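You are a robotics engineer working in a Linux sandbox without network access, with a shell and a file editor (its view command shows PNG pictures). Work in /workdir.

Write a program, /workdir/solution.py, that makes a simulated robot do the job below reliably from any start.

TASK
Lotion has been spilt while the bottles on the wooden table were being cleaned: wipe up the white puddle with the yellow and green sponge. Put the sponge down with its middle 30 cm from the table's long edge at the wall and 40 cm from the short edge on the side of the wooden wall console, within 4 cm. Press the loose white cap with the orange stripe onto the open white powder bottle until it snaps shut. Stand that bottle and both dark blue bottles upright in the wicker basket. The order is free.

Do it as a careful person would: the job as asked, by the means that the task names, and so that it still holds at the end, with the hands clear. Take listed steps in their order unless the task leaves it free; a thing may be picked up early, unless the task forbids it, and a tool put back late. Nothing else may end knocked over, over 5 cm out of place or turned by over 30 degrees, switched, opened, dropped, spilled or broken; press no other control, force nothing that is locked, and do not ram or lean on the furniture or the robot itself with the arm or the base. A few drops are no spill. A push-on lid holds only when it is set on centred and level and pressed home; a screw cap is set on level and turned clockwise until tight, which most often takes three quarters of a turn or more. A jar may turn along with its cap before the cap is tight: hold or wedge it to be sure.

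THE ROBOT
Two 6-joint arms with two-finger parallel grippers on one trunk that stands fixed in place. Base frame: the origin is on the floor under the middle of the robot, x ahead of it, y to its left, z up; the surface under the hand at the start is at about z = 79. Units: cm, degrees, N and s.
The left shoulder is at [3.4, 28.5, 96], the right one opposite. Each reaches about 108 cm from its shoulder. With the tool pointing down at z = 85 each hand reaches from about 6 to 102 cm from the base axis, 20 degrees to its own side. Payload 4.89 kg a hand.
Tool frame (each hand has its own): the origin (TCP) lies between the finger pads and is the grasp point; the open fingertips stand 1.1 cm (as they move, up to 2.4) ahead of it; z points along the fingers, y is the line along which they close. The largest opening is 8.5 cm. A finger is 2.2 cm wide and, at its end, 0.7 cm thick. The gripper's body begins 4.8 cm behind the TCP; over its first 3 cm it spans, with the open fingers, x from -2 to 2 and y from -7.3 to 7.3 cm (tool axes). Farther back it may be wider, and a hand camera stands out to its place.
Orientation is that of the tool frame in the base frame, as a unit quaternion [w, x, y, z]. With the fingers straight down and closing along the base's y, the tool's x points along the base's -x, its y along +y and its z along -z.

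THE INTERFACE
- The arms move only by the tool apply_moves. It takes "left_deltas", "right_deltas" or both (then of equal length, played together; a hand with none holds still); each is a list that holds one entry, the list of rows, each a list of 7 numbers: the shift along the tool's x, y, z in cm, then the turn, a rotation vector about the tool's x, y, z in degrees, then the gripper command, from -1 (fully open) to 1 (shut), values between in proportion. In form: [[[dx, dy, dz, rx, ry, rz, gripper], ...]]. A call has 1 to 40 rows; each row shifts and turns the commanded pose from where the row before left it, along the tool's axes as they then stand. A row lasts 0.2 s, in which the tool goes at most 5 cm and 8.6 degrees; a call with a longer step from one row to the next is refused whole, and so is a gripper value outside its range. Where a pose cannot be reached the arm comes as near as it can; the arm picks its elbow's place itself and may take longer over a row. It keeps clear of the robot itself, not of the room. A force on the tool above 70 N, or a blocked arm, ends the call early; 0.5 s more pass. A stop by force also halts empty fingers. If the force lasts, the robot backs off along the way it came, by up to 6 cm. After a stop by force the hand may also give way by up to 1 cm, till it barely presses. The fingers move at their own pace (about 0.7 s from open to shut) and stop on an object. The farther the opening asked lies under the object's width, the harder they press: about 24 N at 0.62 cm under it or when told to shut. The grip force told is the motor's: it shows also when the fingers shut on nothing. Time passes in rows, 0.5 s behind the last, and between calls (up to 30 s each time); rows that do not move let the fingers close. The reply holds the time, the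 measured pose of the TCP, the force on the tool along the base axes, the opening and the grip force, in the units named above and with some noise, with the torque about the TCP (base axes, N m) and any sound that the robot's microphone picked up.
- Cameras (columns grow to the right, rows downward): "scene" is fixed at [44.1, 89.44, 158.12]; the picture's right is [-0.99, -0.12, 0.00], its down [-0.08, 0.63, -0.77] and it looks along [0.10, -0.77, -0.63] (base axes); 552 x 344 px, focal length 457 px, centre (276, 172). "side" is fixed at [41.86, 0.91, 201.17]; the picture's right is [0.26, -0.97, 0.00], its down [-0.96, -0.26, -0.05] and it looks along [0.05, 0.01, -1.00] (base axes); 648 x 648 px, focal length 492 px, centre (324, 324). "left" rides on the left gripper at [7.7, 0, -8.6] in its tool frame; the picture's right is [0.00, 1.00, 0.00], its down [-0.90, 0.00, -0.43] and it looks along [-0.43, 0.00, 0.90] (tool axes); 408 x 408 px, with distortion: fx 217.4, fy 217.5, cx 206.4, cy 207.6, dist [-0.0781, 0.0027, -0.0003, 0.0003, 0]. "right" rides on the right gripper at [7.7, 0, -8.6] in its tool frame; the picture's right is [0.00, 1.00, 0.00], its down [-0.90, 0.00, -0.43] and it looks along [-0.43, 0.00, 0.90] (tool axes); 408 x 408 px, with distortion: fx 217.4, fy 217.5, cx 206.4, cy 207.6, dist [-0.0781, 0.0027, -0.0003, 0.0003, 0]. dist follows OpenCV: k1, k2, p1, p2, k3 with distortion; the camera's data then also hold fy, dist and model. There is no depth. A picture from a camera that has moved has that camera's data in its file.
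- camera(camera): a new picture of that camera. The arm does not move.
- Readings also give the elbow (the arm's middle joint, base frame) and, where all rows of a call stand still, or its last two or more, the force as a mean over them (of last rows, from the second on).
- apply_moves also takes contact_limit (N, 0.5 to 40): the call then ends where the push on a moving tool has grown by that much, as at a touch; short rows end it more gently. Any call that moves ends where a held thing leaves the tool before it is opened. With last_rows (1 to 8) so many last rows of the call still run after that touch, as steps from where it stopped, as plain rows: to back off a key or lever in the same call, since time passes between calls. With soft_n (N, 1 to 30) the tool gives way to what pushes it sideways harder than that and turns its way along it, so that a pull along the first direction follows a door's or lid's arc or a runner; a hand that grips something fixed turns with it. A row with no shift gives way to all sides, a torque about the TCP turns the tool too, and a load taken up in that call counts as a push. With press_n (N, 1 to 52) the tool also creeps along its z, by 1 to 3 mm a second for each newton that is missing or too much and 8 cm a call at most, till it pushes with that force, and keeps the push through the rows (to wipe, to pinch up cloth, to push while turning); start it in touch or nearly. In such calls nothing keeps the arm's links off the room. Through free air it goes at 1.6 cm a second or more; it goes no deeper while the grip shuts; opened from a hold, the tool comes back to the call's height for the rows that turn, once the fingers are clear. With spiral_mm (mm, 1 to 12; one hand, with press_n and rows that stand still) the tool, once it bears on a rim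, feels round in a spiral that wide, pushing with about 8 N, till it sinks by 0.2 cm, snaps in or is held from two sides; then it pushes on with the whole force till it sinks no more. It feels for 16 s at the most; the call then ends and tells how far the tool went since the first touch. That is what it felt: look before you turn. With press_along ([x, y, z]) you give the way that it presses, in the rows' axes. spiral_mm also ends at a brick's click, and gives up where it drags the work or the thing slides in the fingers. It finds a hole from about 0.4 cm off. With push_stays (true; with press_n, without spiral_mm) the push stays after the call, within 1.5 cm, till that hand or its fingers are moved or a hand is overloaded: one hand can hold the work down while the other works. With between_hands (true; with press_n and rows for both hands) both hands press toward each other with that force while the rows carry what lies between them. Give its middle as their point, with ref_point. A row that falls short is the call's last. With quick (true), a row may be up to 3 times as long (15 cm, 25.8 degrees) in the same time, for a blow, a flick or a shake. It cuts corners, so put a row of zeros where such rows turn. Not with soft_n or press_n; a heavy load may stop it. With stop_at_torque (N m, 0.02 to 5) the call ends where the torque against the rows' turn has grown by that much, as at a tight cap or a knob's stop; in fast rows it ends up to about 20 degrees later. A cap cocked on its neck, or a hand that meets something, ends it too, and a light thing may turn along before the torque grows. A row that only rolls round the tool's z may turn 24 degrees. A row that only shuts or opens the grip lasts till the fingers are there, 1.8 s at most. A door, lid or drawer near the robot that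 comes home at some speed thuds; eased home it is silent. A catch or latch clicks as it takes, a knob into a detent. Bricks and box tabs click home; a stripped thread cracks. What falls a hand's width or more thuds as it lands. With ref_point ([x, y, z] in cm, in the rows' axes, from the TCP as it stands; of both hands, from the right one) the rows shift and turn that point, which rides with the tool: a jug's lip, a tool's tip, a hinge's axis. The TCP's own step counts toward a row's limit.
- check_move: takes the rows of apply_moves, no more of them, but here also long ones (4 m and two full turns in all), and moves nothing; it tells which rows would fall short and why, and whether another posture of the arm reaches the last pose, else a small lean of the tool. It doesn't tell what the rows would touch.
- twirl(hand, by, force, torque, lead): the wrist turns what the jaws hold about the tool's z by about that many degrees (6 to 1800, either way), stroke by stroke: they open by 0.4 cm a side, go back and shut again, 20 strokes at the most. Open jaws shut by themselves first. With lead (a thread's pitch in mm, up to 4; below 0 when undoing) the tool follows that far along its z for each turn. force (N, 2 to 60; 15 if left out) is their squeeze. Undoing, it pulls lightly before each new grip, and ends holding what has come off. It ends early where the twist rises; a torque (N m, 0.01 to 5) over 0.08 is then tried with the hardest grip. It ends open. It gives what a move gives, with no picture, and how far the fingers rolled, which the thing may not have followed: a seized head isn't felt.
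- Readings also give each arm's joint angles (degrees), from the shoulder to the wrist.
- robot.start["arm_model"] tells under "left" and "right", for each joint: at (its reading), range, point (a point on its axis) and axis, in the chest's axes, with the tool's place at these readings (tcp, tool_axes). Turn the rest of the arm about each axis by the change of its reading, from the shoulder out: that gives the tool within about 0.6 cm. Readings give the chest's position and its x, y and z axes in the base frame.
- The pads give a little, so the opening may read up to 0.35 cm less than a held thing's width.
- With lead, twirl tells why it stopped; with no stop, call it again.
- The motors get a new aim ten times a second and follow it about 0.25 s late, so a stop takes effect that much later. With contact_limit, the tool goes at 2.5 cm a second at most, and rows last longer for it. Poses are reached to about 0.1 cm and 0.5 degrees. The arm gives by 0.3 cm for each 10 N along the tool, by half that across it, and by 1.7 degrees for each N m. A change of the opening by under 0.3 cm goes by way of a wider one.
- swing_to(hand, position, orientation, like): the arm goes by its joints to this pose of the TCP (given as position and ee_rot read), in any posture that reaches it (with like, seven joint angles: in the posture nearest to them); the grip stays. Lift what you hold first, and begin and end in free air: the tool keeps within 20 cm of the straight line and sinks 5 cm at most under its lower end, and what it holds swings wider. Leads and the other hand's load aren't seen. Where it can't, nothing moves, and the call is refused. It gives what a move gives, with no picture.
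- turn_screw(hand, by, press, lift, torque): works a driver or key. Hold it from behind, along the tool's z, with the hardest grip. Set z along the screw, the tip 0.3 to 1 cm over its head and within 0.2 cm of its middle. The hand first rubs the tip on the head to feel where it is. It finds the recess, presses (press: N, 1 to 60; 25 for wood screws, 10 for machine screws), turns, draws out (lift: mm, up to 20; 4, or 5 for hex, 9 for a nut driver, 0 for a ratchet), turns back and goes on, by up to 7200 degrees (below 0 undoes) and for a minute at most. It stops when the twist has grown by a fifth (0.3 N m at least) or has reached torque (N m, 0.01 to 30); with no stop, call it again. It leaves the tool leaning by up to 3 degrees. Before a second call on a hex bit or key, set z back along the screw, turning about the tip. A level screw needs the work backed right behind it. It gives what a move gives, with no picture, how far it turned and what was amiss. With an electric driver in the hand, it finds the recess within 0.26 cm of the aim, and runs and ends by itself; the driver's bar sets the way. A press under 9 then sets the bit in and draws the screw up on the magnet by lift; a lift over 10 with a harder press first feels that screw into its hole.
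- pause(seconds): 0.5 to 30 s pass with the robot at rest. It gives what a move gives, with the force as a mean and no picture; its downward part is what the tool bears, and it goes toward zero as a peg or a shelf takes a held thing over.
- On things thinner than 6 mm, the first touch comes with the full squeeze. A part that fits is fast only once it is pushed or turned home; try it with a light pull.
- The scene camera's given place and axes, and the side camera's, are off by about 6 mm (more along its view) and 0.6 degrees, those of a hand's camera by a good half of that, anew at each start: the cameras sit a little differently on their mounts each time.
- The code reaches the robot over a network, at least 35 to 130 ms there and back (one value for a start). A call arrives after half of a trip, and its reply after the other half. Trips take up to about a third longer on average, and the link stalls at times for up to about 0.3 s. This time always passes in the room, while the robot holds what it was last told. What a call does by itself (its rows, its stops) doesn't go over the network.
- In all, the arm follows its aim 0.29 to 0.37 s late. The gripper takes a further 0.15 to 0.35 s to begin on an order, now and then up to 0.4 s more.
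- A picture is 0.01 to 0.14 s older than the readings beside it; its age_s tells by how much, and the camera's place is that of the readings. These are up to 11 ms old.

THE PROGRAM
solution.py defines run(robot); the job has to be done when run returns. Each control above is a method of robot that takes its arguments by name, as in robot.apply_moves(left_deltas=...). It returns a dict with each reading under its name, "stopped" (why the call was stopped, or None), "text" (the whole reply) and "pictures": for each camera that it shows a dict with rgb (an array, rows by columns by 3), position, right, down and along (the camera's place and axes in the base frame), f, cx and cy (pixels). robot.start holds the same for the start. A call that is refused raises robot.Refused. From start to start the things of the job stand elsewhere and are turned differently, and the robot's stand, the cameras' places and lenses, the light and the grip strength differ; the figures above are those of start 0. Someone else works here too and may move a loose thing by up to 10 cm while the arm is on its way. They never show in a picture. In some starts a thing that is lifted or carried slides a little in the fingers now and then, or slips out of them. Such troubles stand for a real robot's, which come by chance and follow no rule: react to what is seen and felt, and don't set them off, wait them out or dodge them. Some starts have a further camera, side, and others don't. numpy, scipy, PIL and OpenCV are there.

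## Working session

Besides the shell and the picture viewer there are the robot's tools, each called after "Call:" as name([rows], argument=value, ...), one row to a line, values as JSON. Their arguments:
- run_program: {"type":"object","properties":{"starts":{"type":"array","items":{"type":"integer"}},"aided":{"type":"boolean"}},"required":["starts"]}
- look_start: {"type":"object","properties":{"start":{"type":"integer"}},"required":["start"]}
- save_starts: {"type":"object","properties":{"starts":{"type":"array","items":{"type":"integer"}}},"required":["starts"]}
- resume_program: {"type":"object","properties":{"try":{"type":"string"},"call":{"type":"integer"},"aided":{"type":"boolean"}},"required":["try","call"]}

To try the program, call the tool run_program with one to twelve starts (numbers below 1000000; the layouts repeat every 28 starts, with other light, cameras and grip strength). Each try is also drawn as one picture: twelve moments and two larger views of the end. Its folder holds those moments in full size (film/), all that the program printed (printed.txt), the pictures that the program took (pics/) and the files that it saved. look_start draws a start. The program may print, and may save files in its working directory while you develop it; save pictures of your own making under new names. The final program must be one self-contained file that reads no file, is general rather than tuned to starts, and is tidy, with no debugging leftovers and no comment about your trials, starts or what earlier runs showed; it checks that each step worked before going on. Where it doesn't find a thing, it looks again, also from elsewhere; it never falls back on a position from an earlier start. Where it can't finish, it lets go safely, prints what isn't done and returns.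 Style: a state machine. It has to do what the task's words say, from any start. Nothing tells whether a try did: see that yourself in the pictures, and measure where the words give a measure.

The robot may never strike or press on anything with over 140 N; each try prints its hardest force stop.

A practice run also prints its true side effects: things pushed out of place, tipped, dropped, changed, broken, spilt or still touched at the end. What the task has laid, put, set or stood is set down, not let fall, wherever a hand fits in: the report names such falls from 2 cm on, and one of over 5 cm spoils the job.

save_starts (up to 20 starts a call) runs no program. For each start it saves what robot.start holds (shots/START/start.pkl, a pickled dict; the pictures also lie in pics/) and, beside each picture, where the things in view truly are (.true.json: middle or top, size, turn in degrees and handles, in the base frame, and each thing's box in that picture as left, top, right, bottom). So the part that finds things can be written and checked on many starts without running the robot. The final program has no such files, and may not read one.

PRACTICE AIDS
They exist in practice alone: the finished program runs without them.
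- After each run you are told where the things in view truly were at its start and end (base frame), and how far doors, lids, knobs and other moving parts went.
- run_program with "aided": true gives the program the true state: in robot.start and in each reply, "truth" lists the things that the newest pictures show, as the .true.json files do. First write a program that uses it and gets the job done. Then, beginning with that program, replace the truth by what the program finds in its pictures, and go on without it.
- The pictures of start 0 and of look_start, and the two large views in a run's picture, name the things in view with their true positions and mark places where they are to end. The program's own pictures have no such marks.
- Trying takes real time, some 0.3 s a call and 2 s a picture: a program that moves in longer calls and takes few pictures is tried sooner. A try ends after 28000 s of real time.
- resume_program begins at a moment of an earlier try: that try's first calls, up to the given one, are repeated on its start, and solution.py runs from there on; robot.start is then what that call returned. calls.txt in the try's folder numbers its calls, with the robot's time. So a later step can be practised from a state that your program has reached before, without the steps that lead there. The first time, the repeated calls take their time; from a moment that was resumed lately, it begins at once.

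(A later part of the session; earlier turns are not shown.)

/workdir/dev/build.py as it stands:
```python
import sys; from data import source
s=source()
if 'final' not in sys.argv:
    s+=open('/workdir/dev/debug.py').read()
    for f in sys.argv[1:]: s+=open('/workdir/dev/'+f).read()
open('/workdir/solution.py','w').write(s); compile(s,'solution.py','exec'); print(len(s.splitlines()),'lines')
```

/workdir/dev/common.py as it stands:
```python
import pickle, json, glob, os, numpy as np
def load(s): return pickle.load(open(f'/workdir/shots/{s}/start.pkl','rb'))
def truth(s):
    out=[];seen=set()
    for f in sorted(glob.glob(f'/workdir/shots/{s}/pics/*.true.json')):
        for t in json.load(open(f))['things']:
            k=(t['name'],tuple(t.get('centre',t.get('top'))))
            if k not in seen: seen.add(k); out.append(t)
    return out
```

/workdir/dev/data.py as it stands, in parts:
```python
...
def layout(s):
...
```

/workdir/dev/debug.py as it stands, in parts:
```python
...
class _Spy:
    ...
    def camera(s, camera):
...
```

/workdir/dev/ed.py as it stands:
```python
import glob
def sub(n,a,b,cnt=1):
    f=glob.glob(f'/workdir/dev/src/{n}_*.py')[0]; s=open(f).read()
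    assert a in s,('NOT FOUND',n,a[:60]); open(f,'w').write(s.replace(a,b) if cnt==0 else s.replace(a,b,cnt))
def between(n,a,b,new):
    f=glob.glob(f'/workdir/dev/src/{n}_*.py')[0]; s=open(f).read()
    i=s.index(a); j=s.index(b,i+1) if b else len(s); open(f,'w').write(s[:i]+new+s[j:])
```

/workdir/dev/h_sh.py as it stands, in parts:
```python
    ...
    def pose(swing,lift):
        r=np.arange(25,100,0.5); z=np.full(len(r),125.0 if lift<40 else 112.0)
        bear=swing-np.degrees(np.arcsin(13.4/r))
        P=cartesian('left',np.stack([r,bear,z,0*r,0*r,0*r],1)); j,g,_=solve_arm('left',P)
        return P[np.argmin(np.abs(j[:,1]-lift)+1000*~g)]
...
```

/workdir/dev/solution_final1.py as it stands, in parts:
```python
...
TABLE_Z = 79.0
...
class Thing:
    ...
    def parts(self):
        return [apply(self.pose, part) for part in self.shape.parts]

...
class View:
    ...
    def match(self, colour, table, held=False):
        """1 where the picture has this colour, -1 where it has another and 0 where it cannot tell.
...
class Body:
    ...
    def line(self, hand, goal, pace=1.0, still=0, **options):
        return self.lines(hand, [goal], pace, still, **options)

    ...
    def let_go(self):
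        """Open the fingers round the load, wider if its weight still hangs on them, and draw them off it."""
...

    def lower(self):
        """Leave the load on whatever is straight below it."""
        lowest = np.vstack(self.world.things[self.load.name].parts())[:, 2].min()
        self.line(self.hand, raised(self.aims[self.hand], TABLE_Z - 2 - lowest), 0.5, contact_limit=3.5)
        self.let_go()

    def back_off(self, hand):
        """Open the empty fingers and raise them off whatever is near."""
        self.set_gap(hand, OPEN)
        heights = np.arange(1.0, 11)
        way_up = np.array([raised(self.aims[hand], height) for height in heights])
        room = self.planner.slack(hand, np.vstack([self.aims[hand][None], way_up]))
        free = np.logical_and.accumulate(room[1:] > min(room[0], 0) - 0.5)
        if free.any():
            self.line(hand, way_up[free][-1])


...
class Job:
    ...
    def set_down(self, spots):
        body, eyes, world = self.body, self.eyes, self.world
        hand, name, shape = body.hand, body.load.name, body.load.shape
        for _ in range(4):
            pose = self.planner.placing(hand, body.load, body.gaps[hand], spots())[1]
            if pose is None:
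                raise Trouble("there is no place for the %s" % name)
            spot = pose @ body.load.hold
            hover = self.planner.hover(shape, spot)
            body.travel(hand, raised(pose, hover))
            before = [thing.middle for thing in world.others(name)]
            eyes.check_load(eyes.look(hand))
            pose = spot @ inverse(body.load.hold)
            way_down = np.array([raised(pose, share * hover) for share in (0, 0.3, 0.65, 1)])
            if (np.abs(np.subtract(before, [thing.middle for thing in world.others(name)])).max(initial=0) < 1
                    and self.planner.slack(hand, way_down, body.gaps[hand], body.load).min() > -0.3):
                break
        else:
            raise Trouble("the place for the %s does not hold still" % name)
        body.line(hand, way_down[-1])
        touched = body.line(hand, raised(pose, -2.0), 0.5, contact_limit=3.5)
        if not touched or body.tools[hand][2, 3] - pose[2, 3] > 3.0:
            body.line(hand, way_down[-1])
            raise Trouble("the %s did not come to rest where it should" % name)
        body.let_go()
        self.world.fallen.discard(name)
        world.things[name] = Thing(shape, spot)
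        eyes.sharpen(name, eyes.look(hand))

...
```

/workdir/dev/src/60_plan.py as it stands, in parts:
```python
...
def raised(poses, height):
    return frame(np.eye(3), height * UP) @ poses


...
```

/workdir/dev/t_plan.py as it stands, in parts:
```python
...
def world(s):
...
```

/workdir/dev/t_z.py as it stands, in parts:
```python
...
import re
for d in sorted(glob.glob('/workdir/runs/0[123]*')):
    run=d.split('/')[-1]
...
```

View /workdir/dev/m1.png

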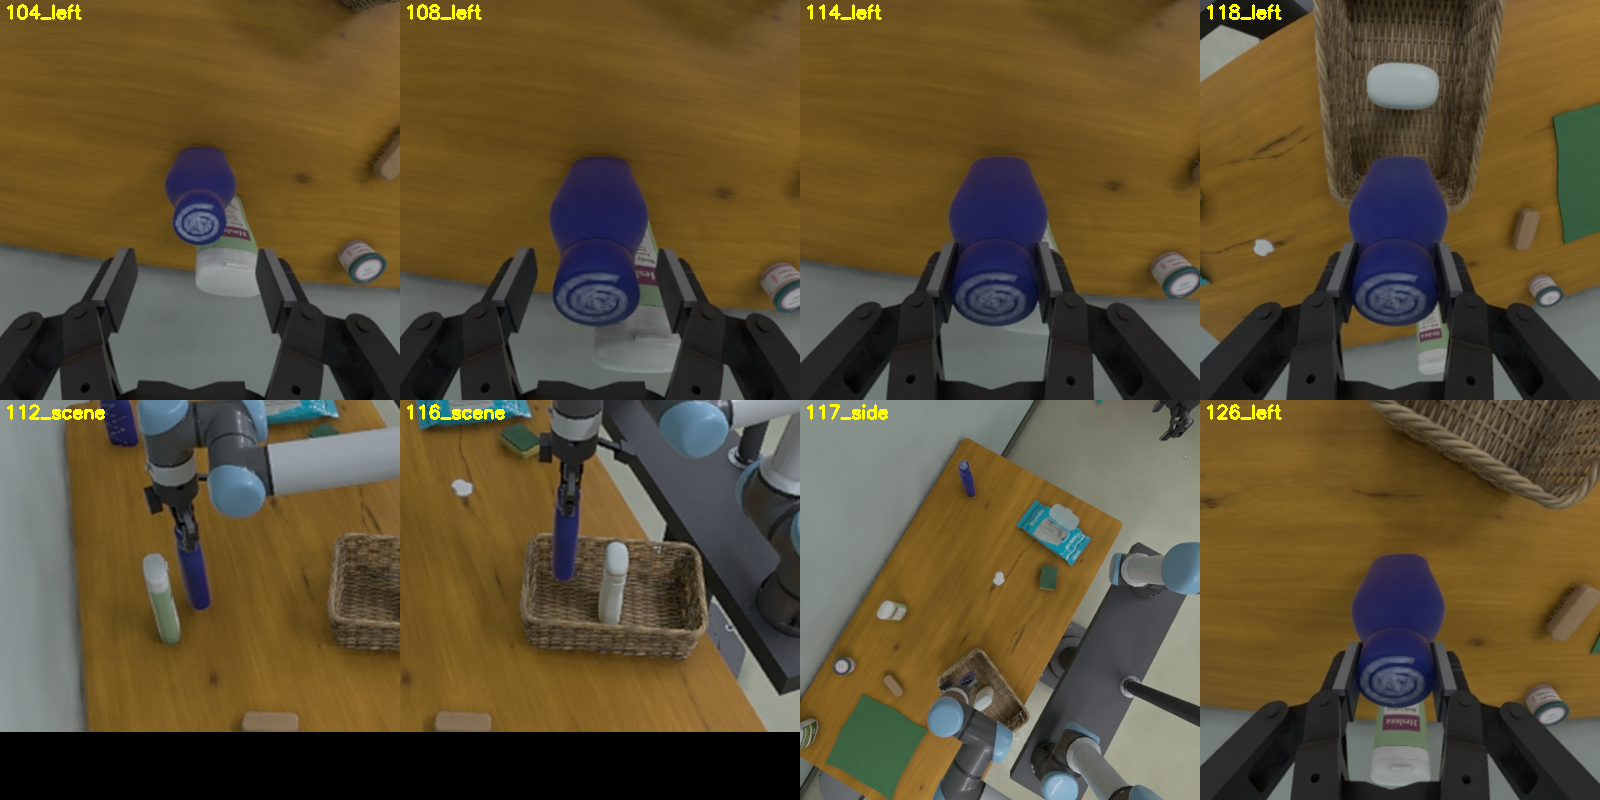

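```bash
cat > /workdir/solution.py <<'E'
def run(robot):
    print(robot.start["text"])
    for c in ("scene", "side", "left"):
        robot.camera(camera=c)
    print(robot.pause(seconds=1)["text"])
E
```

```text
(no output)
```

Call:
resume_program(try="032_start526", call=99)

```text
start 526: the program ran to its end; ended at 184 s after 4 calls; force stops 0; side effects: blue bottle is still touched; sponge was laid on the spill, not wiped over it; picture: runs/033_start526/film.png
truly, at the start (base frame, cm): sponge middle [42.1, -22.4, 80.6]; wooden table top [65.0, 15.0, 79.0], turned -90.0 degrees; powder bottle middle [83.0, 30.0, 86.3], turned -161.0 degrees; wicker basket middle [41.7, 32.0, 84.5], turned 157.0 degrees; lotion bottle middle [81.9, 16.8, 88.4], turned 98.0 degrees; lotion bottle middle [90.9, -39.6, 88.4], turned 151.0 degrees; wet wipe middle [50.1, -39.5, 82.6], its own corners [[44.1, -36.8, 81.6], [56.2, -38.2, 81.6], [56.6, -34.7, 82.7], [45.4, -35.7, 83.1]], 47% lying open; wet wipes pack middle [49.7, -40.8, 81.2], turned -7.0 degrees; wipes lid middle [48.9, -47.1, 84.5], turned to 163.2 degrees (shut 0.0, open 172.0); bottle cap middle [81.9, 16.8, 97.5], turned 98.0 degrees
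truly, at the end (base frame, cm): sponge middle [42.1, -22.4, 80.6]; wooden table top [65.0, 15.0, 79.0], turned -90.0 degrees; powder bottle middle [41.5, 31.8, 87.1], turned -114.0 degrees; wicker basket middle [41.7, 32.0, 84.5], turned 157.0 degrees; lotion bottle middle [50.3, 28.2, 97.7], turned 70.0 degrees; lotion bottle middle [90.9, -39.6, 88.4], turned 151.0 degrees; bottle cap middle [50.3, 28.3, 106.8], turned 70.0 degrees; bottle cap middle [41.5, 31.8, 94.8], turned 66.0 degrees; flip lid middle [88.5, 20.8, 96.9], turned to -0.0 degrees (shut 0.0, open 150.0); nail brush middle [75.0, 47.0, 80.7], turned -20.0 degrees; lotion bottle middle [88.5, 20.8, 87.7], turned -90.0 degrees
truly, parts that move: wipes lid turns from 0 (shut) to 172 (open) degrees: 163.2 at the start, 163.2 to 163.2 on the way, 163.2 at the end; flip lid turns from 0 (shut) to 150 (open) degrees: -0 at the start, -0 to -0 on the way, -0 at the end
time: 181.7
left_position: [50.3, 28.27, 107.03]
left_ee_rot: [0.004, 0.184, 0.983, -0.007]
left_force: [0.7, -0.1, -2.6]
left_wrist_torque: [0.02, 0.0, -0.05]
left_finger_gap: 4.32
left_grip_force: 36.8
left_joint angles: [0.0, -6.0, 0.0, 106.4, 100.8, 89.1, -21.3]
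left_elbow: [1.79, 41.31, 138.17]
right_position: [38.11, -70.08, 122.02]
right_ee_rot: [0.083, -0.342, 0.936, 0.031]
right_force: [-0.8, 0.3, -0.2]
right_wrist_torque: [-0.01, 0.05, -0.03]
right_finger_gap: 8.52
right_grip_force: 0.0
right_joint angles: [-65.4, -11.1, 0.0, 88.4, 74.5, 80.2, -105.8]
right_elbow: [3.27, -34.34, 137.83]
left joints allow a turn about the tool's z of: [150.0, -190.0]
chest position: [0.03, 0.01, 96.01]
chest axes: [[1.0, 0.0, -0.0001], [0.0, 1.0, -0.0001], [0.0001, 0.0001, 1.0]]
stopped in row 11 (left hand): the force on the tool changed by as much as was asked; the commanded pose now lies on the row's line, as far along as the tool got
time: 183.7
left_position: [50.3, 28.26, 107.03]
left_ee_rot: [0.004, 0.184, 0.983, -0.007]
left_force: [-1.2, -0.3, -2.7]
left_mean force: [0.17, 0.22, -3.45]
left_wrist_torque: [0.01, 0.01, 0.02]
left_finger_gap: 4.32
left_grip_force: 36.6
left_joint angles: [0.0, -5.9, 0.0, 106.4, 100.8, 89.1, -21.3]
left_elbow: [1.79, 41.31, 138.17]
right_position: [38.1, -70.09, 122.02]
right_ee_rot: [0.083, -0.342, 0.936, 0.031]
right_force: [-0.1, 0.5, 0.1]
right_mean force: [-0.09, -0.01, -0.07]
right_wrist_torque: [0.01, -0.03, 0.01]
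right_finger_gap: 8.52
right_grip_force: 0.1
right_joint angles: [-65.4, -11.1, 0.0, 88.4, 74.5, 80.2, -105.8]
right_elbow: [3.27, -34.34, 137.83]
chest position: [0.02, 0.0, 96.01]
chest axes: [[1.0, 0.0, -0.0001], [0.0, 1.0, 0.0], [0.0001, 0.0, 1.0]]
```

```bash
cp /workdir/dev/solution_final1.py /workdir/solution.py; md5sum /workdir/solution.py; cd /workdir/runs; cat ../dev/debug.py | head -70; grep -h -n "contact_limit" 031_start604/log.txt | head -20
```

```text
f433009c6296f308b83967fe7e3c5c98  /workdir/solution.py


# ================================================================== DEV ONLY
import pickle as _pk, time as _time, traceback as _tb
_log = open("log.txt", "w")
def _say(*a): print(*a, file=_log, flush=True)
def _r(x, n=2): return np.round(np.asarray(x, float), n).tolist()
class _Spy:
    def __init__(s, robot):
        if len(robot.start.get("pictures") or ()) < 3:
            robot.start["pictures"] = {c: robot.camera(camera=c)["pictures"][c] for c in ("scene", "side", "left", "right")}
        s._r, s.start, s.Refused, s.pics, s.n, s.last, s.job, s.truth = robot, robot.start, robot.Refused, [], 0, robot.start, None, None
    def camera(s, camera):
        r = s._r.camera(camera=camera); s.n += 1
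        p = dict(r["pictures"][camera]); p.update(cam=camera, tag=s.n, truth=r.get("truth"), read={k: v for k, v in s.last.items() if k not in ("pictures", "truth", "text", "arm_model")})
        ok, p["png"] = cv2.imencode(".png", p.pop("rgb"))
        j = s.job
        p["things"] = {n: (t.shape.name, t.pose) for n, t in j.world.things.items()}; p["mount"] = j.eyes.mounts[camera].copy(); p["gains"] = j.eyes.gains[camera]; p["load"] = j.body.load and j.body.load.name
        s.pics.append(p); s.truth = (s.truth if s.pics[-2:][0]["tag"] == s.n - 1 and s.truth else []) + (r.get("truth") or [])
        _say(s.n, "pic", camera, len(s.pics) - 1)
        return r
    def apply_moves(s, **k):
        r = s.last = s._r.apply_moves(**k); s.n += 1
        h = "left" if "left_deltas" in k else "right"
        _say(s.n, r["time"], h[0], len(k[h + "_deltas"][0]), r[h + "_position"], "F", r.get(h + "_mean force", r[h + "_force"]), "gap", r[h + "_finger_gap"], r[h + "_grip_force"],
             {a: b for a, b in k.items() if "deltas" not in a} or "", (r["stopped"] or "")[:80], r.get("heard", ""))
        return r
def _errs(job, names):
    T = job.body.robot.truth or []
    for n in names:
        t = job.world.things.get(n)
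        if t is None: _say("   ", n, "MISSING"); continue
        size = {BLUE: 7.7, POWDER: 7.3, CAPPED: 7.3, CAP: 7.0, BASKET: 34.0, GREEN: 7.4}.get(t.shape)
        c = [x for x in T if "centre" in x and (x.get("size", [0])[0] == size or (t.shape is SPONGE and x["name"] == "sponge"))]
        m = t.pose[:3, 3] + t.pose[:3, 2] * {BLUE: 9.4, CAPPED: 7.35, GREEN: 8.7}.get(t.shape, t.shape.half[2])
        e = ""
        if c:
            x = min(c, key=lambda x: np.linalg.norm(m - x["centre"])); e = f"err {_r(m - x['centre'])} yaw {wrap(t.yaw - x.get('yaw', t.yaw), 180):.0f} truetilt {x.get('tilt')}"
        _say("   ", n, _r(t.middle, 1), f"yaw {t.yaw:.0f} lean {t.lean:.1f}", e)
def _wrap(cls, name, after=None, show=True):
    f = getattr(cls, name)
    def g(self, *a, **k):
        if show: _say("==", name, self.task.name if cls is Job and self.task else "")
        try: out = f(self, *a, **k)
        except Trouble as t: _say("!!", name, t); raise
        if after: after(self, out, *a)
        return out
    g.__name__ = name; setattr(cls, name, g)
for _n in ("survey", "nudge", "take", "put", "cap", "wipe", "recover", "seat_cap"):
    if hasattr(Job, _n): _wrap(Job, _n)
_wrap(Job, "choose", lambda s, o: s.task and _say("   plan", s.task.name, s.task.state.__name__, s.grasp.hand, _r(s.grasp.cost, 1), _r(tool_angles(s.grasp.pose), 0), s.grasp.width), False)
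_wrap(Eyes, "interpret", lambda s, o, v: (_errs(s.robot.job, s.shapes), _say("    table", _r(s.world.table.pose[:2, 3]), "spill", len(s.world.spill), s.fixed, {k: _r(m, 1) for k, m in s.mounts.items() if k in HANDS})), False)
_wrap(Eyes, "sharpen", lambda s, o, n, v: (_say("    close", _r(o[1:])), _errs(s.robot.job, [n])), False)
_wrap(Eyes, "check_load", lambda s, o, v: (_say("    load", _r(o)), _errs(s.robot.job, [s.body.load.name])), False)
_wrap(Job, "inspect", lambda s, o, *a: _say("    traces", len(o), len(o) and _r(o.mean(0), 1)), False)
def run(robot):
    spy = _Spy(robot); job = spy.job = Job(spy); t0 = _time.process_time()
    try:
        if "HOOK" in globals(): HOOK(job)
        else: job.run()
    finally:
        _pk.dump(spy.pics, open("pics.pkl", "wb")); print("calls", spy.n, "t", spy.last["time"], "cpu", round(_time.process_time() - t0))
50:37 74.3 l 13 [85.96, 20.79, 91.23] F [-0.2, 0.0, 0.5] gap 6.91 0.0 {'contact_limit': 6}  
68:50 97.1 l 32 [45.67, 22.52, 92.05] F [0.2, 0.0, -1.2] gap 4.02 34.1 {'contact_limit': 3.5} stopped in row 30 (left hand): the force on the tool changed by as much as was a 
86:62 111.5 l 13 [76.91, 6.91, 82.02] F [-0.8, -0.4, -0.8] gap 6.79 0.0 {'contact_limit': 6}  
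87:63 112.6 l 2 [77.06, 7.02, 82.24] F [-0.2, 0.6, -0.2] gap 6.79 0.1 {'contact_limit': 6}  
105:75 131.4 l 17 [45.62, 22.54, 96.16] F [-0.8, 0.0, 2.3] gap 4.08 33.9 {'contact_limit': 5} stopped in row 12 (left hand): the force on the tool changed by as much as was a 
119:85 156.2 l 13 [100.97, 11.49, 96.75] F [0.6, -0.3, 0.9] gap 6.93 0.1 {'contact_limit': 6}  
120:86 157.3 l 2 [101.03, 11.61, 97.5] F [-0.4, -0.7, 0.1] gap 6.93 0.1 {'contact_limit': 6}  
138:98 181.9 l 2 [41.8, 36.01, 129.92] F [-0.1, 0.0, 0.4] gap 8.53 0.0 {'contact_limit': 6}  
141:101 186.4 l 2 [68.87, 31.03, 127.64] F [-0.7, -0.3, 0.9] gap 8.53 0.0 {'contact_limit': 6}  
178:129 243.2 l 2 [51.36, 29.31, 91.52] F [0.8, -0.1, 0.0] gap 5.83 0.1 {'contact_limit': 6}  
185:134 248.4 l 13 [51.2, 28.09, 83.96] F [0.6, 0.6, -0.4] gap 5.83 0.0 {'contact_limit': 6}  
186:135 249.6 l 2 [51.26, 27.99, 84.61] F [-1.0, -0.1, -0.4] gap 5.83 0.0 {'contact_limit': 6}  
204:148 272.1 l 13 [46.08, 51.73, 89.91] F [-0.1, -0.4, -2.4] gap 4.35 33.3 {'contact_limit': 3.5} stopped in row 11 (left hand): the force on the tool changed by as much as was a 
224:162 299.0 r 13 [83.69, -9.19, 96.67] F [-0.6, -0.2, 0.5] gap 6.91 0.2 {'contact_limit': 6}  
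225:163 300.1 r 2 [83.61, -9.5, 96.5] F [0.3, 1.0, -0.2] gap 6.91 0.1 {'contact_limit': 6}  
242:175 320.3 r 32 [37.45, 17.41, 97.6] F [-0.5, -0.3, -2.6] gap 4.02 32.9 {'contact_limit': 3.5} stopped in row 30 (right hand): the force on the tool changed by as much as was  
262:189 343.7 l 13 [45.24, 51.5, 96.45] F [-0.6, 0.5, -0.3] gap 6.91 0.1 {'contact_limit': 6}  
263:190 344.8 l 2 [45.28, 51.25, 96.44] F [0.0, -0.3, -0.3] gap 6.91 0.0 {'contact_limit': 6}  
280:202 364.6 l 32 [53.77, 27.84, 97.24] F [-0.4, 0.1, -1.2] gap 4.06 33.5 {'contact_limit': 3.5} stopped in row 31 (left hand): the force on the tool changed by as much as was a 
300:216 386.6 r 13 [52.48, -26.73, 81.8] F [0.3, -0.4, 1.2] gap 8.53 0.1 {'contact_limit': 6}  
```

```bash
cd /workdir/runs; python - <<'E'
import glob,re,collections
C=collections.defaultdict(collections.Counter); tot=collections.Counter()
for f in sorted(glob.glob('0[123]*/log.txt')):
    for l in open(f):
        m=re.match(r"(\d+) (\S+) ([lr]) (\d+) \[(.*?)\] F \[(.*?)\] gap (\S+) (\S+) \{'contact_limit': ([\d.]+)\} (stopped in row (\d+))?",l)
        if not m: continue
        lim=m[9]; d=int(m[4])-int(m[11]) if m[11] else None
        C[lim][d]+=1; tot[lim]+=int(m[11] or m[4])
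        if lim=='3.5' and d is not None and d>4: print(f,l[:110].strip())
for k,v in C.items(): print(k,tot[k],sorted(v.items(),key=lambda kv:-1 if kv[0] is None else kv[0]))
E
grep -l "did not come to rest" */printed.txt
```

```text
014_start100/log.txt 73 162.2 r 28 [83.04, -12.29, 101.73] F [0.2, 0.2, 1.3] gap 4.42 7.1 {'contact_limit': 3.5} stopped in row 15
014_start117/log.txt 77 196.8 r 28 [78.34, -7.02, 84.27] F [0.0, 0.2, -0.2] gap 4.54 6.4 {'contact_limit': 3.5} stopped in row 22 (
015_start120/log.txt 76 133.9 l 27 [51.79, 12.39, 93.04] F [-0.9, 1.0, 0.4] gap 4.03 29.2 {'contact_limit': 3.5} stopped in row 3 (
015_start120/log.txt 354 637.1 l 13 [87.38, 44.37, 83.52] F [1.4, -0.7, 0.6] gap 6.65 27.4 {'contact_limit': 3.5} stopped in row 7
017_start205/log.txt 237 487.7 l 13 [63.92, 8.19, 82.45] F [0.0, 0.3, 1.7] gap 6.96 19.6 {'contact_limit': 3.5} stopped in row 6 (l
017_start205/log.txt 239 493.3 l 12 [63.86, 8.42, 82.46] F [0.2, 0.2, 2.1] gap 6.96 20.2 {'contact_limit': 3.5} stopped in row 6 (l
031_start603/log.txt 521 994.2 r 32 [53.03, 30.19, 103.44] F [0.1, 0.1, -2.4] gap 3.99 41.5 {'contact_limit': 3.5} stopped in row 2
031_start603/log.txt 641 1210.3 l 32 [52.86, 29.22, 101.43] F [-0.7, 0.6, -2.4] gap 4.1 42.8 {'contact_limit': 3.5} stopped in row
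031_start605/log.txt 192 322.6 l 32 [34.04, 27.95, 109.13] F [0.2, 0.2, -3.6] gap 4.17 31.1 {'contact_limit': 3.5} stopped in row 7
6 8702 [(None, 936), (0, 7), (10, 1)]
3.5 11034 [(None, 3), (0, 15), (1, 185), (2, 191), (3, 69), (4, 20), (6, 3), (7, 1), (8, 1), (10, 1), (13, 1), (24, 1), (25, 1)]
3 1662 [(0, 1), (1, 6), (2, 119), (3, 43), (4, 1)]
5 1082 [(1, 3), (2, 19), (3, 2), (4, 23), (5, 40), (6, 1)]
4 71 [(1, 1), (2, 3), (3, 7)]
017_start205/printed.txt
031_start603/printed.txt
031_start605/printed.txt
032_start526/printed.txt
```

```bash
cd /workdir/dev; cat mont.py; cat > ends.py <<'E'
"python ends.py RUNPREFIX : last side+scene picture of each try, cropped round basket and puddle place"
import sys,glob,json,cv2,numpy as np,os
from data import *
def proj(j,p):
    d=np.array(p)-j['position']; z=d@j['along']; return np.array([j['cx']+j['f']*(d@j['right'])/z,j['cy']+j['f']*(d@j['down'])/z])
def crop(f,p,half,size=250):
    j=json.load(open(f[:-4]+'.json')); im=cv2.imread(f); c=proj(j,p); r=half*j['f']/((np.array(p)-j['position'])@j['along'])
    M=np.array([[size/2/r,0,size/2-c[0]*size/2/r],[0,size/2/r,size/2-c[1]*size/2/r]]); im=cv2.warpAffine(im,M,(size,size),flags=cv2.INTER_CUBIC)
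    return (255*(im/255.)**0.8).astype(np.uint8)
def best(d,p,cams,n=13):
    F=sorted(glob.glob(d+'/pics/*.png'))[-n:]; out=[]
    for f in F:
        if f.split('_')[-1][:-4] not in cams: continue
        j=json.load(open(f[:-4]+'.json')); c=proj(j,p); h,w=cv2.imread(f).shape[:2]
        if (np.array(p)-j['position'])@j['along']>5 and 50<c[0]<w-50 and 40<c[1]<h*0.62: out.append((np.linalg.norm(np.array(p)-j['position']),f))
    return min(out)[1] if out else None
tiles=[]
for d in sorted(glob.glob('/workdir/runs/'+sys.argv[1]+'*')):
    s=int(d.split('start')[-1]); L,tab=layout(s%28); b=[x for x in L if x[0]=='basket'][0]; B=[b[1],b[2],89]; P=[tab[0]-2,tab[1]-29,79]
    sc=sorted(glob.glob(d+'/pics/*_scene.png'))[-1]; f=best(d,P,('left','right')) or sc
    t=np.hstack([crop(sc,B,20),crop(f,P,19)]); cv2.putText(t,str(s),(4,20),0,0.7,(0,255,255),2); tiles.append(t)
while len(tiles)%3: tiles.append(0*tiles[0])
cv2.imwrite('m1.png',np.vstack([np.hstack(tiles[i:i+3]) for i in range(0,len(tiles),3)]))
E
python ends.py 032; cd ../runs; for d in 0[123]*; do [ -e $d/pics/000_side.png ] || echo -n "$d "; done; echo; for d in ../shots/*; do ls $d/pics/*side.png >/dev/null 2>&1 || echo -n "$d "; done
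```

```text
import cv2, numpy as np
def montage(ims, cols, path, labels=None, scale=1):
    ims=[cv2.resize(i,None,fx=scale,fy=scale,interpolation=cv2.INTER_AREA if scale<1 else cv2.INTER_CUBIC) if scale!=1 else i.copy() for i in ims]
    h=max(i.shape[0] for i in ims); w=max(i.shape[1] for i in ims)
    rows=(len(ims)+cols-1)//cols
    out=np.zeros((rows*h,cols*w,3),np.uint8)
    for k,i in enumerate(ims):
        if i.ndim==2: i=np.dstack([i]*3)
        i=np.ascontiguousarray(i)
        if labels: cv2.putText(i,str(labels[k]),(4,18),0,0.6,(255,255,0),2)
        out[k//cols*h:k//cols*h+i.shape[0],k%cols*w:k%cols*w+i.shape[1]]=i
    cv2.imwrite(path,out[...,::-1])
029_start512 030_start512 033_start526 
```

View /workdir/dev/m1.png

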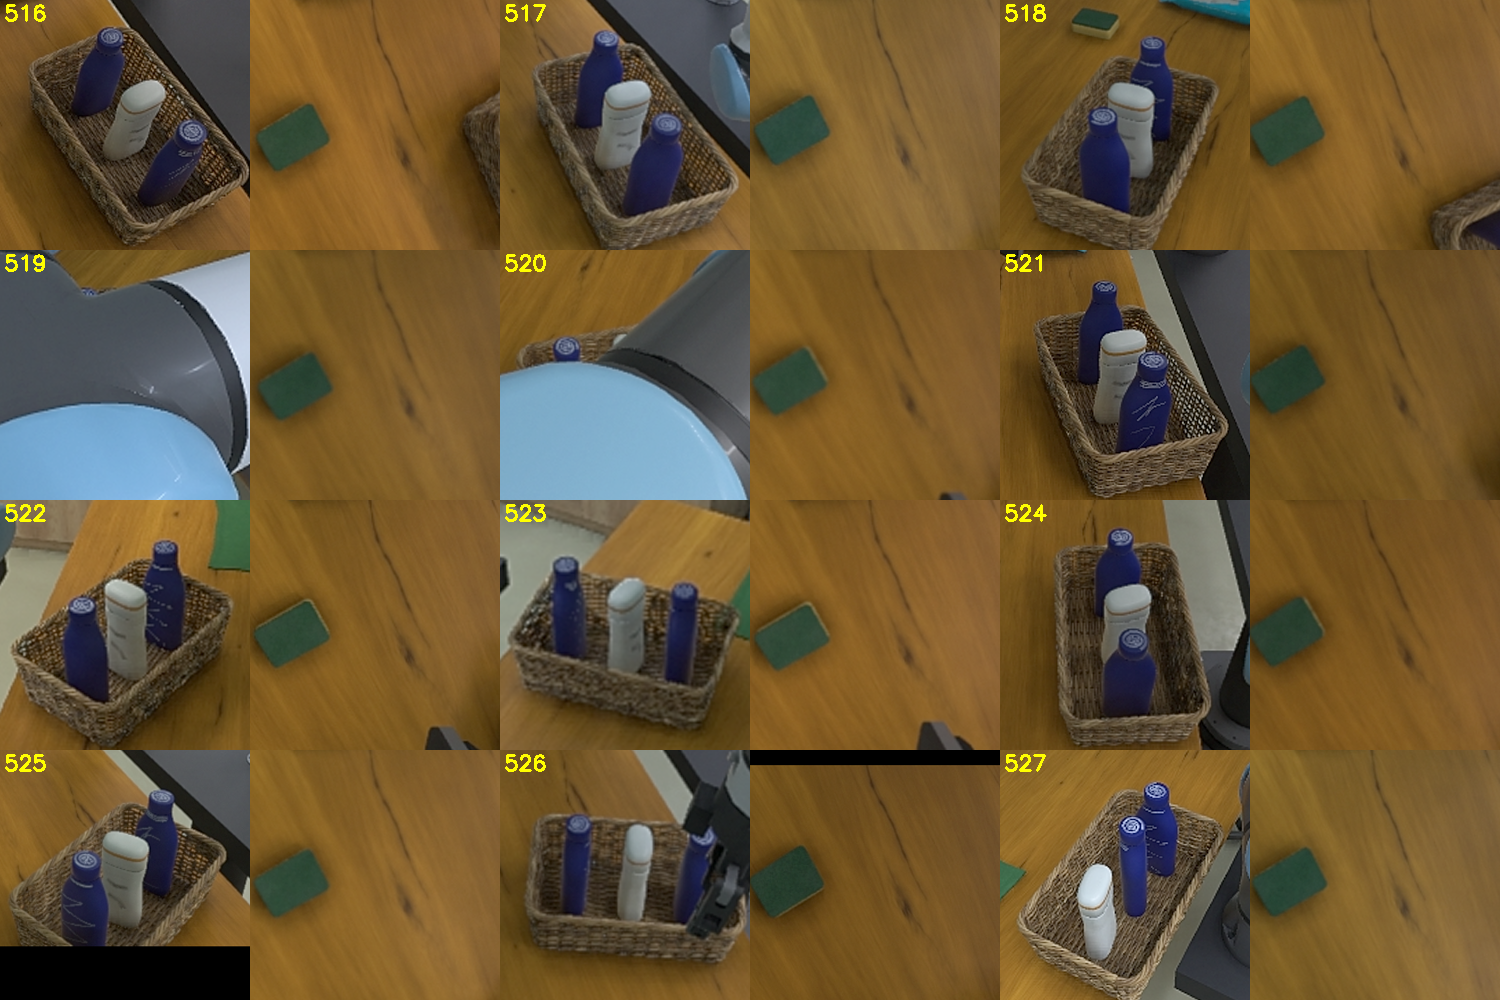

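```bash
cd /workdir/dev; python - <<'E'
from ed import *
between(70,'    def lower(self):','    def back_off','''    def touch_down(self, pose):
        """Sink to the pose, and a little past it, till the load is borne; tells whether it is.

        A touch well above the pose counts only if a second push gets no farther.
        """
        before = np.inf
        while self.line(self.hand, raised(pose, -2.0), 0.5, contact_limit=3.5):
            height = self.tools[self.hand][2, 3]
            if height < pose[2, 3] + 0.8 or height > before - 0.3:
                return True
            before = height
        return False

    def lower(self):
        """Leave the load on whatever is straight below it."""
        lowest = np.vstack(self.world.things[self.load.name].parts())[:, 2].min()
        self.touch_down(raised(self.aims[self.hand], TABLE_Z - lowest))
        self.let_go()

''')
sub(80,'''        touched = body.line(hand, raised(pose, -2.0), 0.5, contact_limit=3.5)
        if not touched or body.tools[hand][2, 3] - pose[2, 3] > 3.0:
''','''        if not body.touch_down(pose) or body.tools[hand][2, 3] - pose[2, 3] > 3.0:
''')
E
cat > h_noside.py <<'E'

_run0 = run
def run(robot):
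    robot.start["pictures"].pop("side", None)
    _run0(robot)
E
sed -i 's/if len(robot.start.get("pictures") or ()) < 3:/if len(robot.start.get("pictures") or ()) < 2:/' debug.py
python - <<'E'
import sys; sys.argv=['x','none']
import glob,cv2,numpy as np
exec(open('ends.py').read().split('tiles=[]')[0])
T=[]
for s in (519,520):
    d=f'/workdir/runs/032_start{s}'; L,tab=layout(s%28); b=[x for x in L if x[0]=='basket'][0]; B=[b[1],b[2],89]
    F=[f for f in sorted(glob.glob(d+'/pics/*.png'))[-13:] if 'scene' not in f]
    ok=[]
    for f in F:
        j=json.load(open(f[:-4]+'.json')); c=proj(j,B); h,w=cv2.imread(f).shape[:2]
        if 30<c[0]<w-30 and 20<c[1]<h*.65 and (np.array(B)-j['position'])@j['along']>5: ok.append(f)
    T.append(np.hstack([crop(f,B,20,300) for f in (ok*5)[:5]]))
cv2.imwrite('m1.png',np.vstack(T))
E
python build.py h_noside.py
```

```text
2083 lines
```

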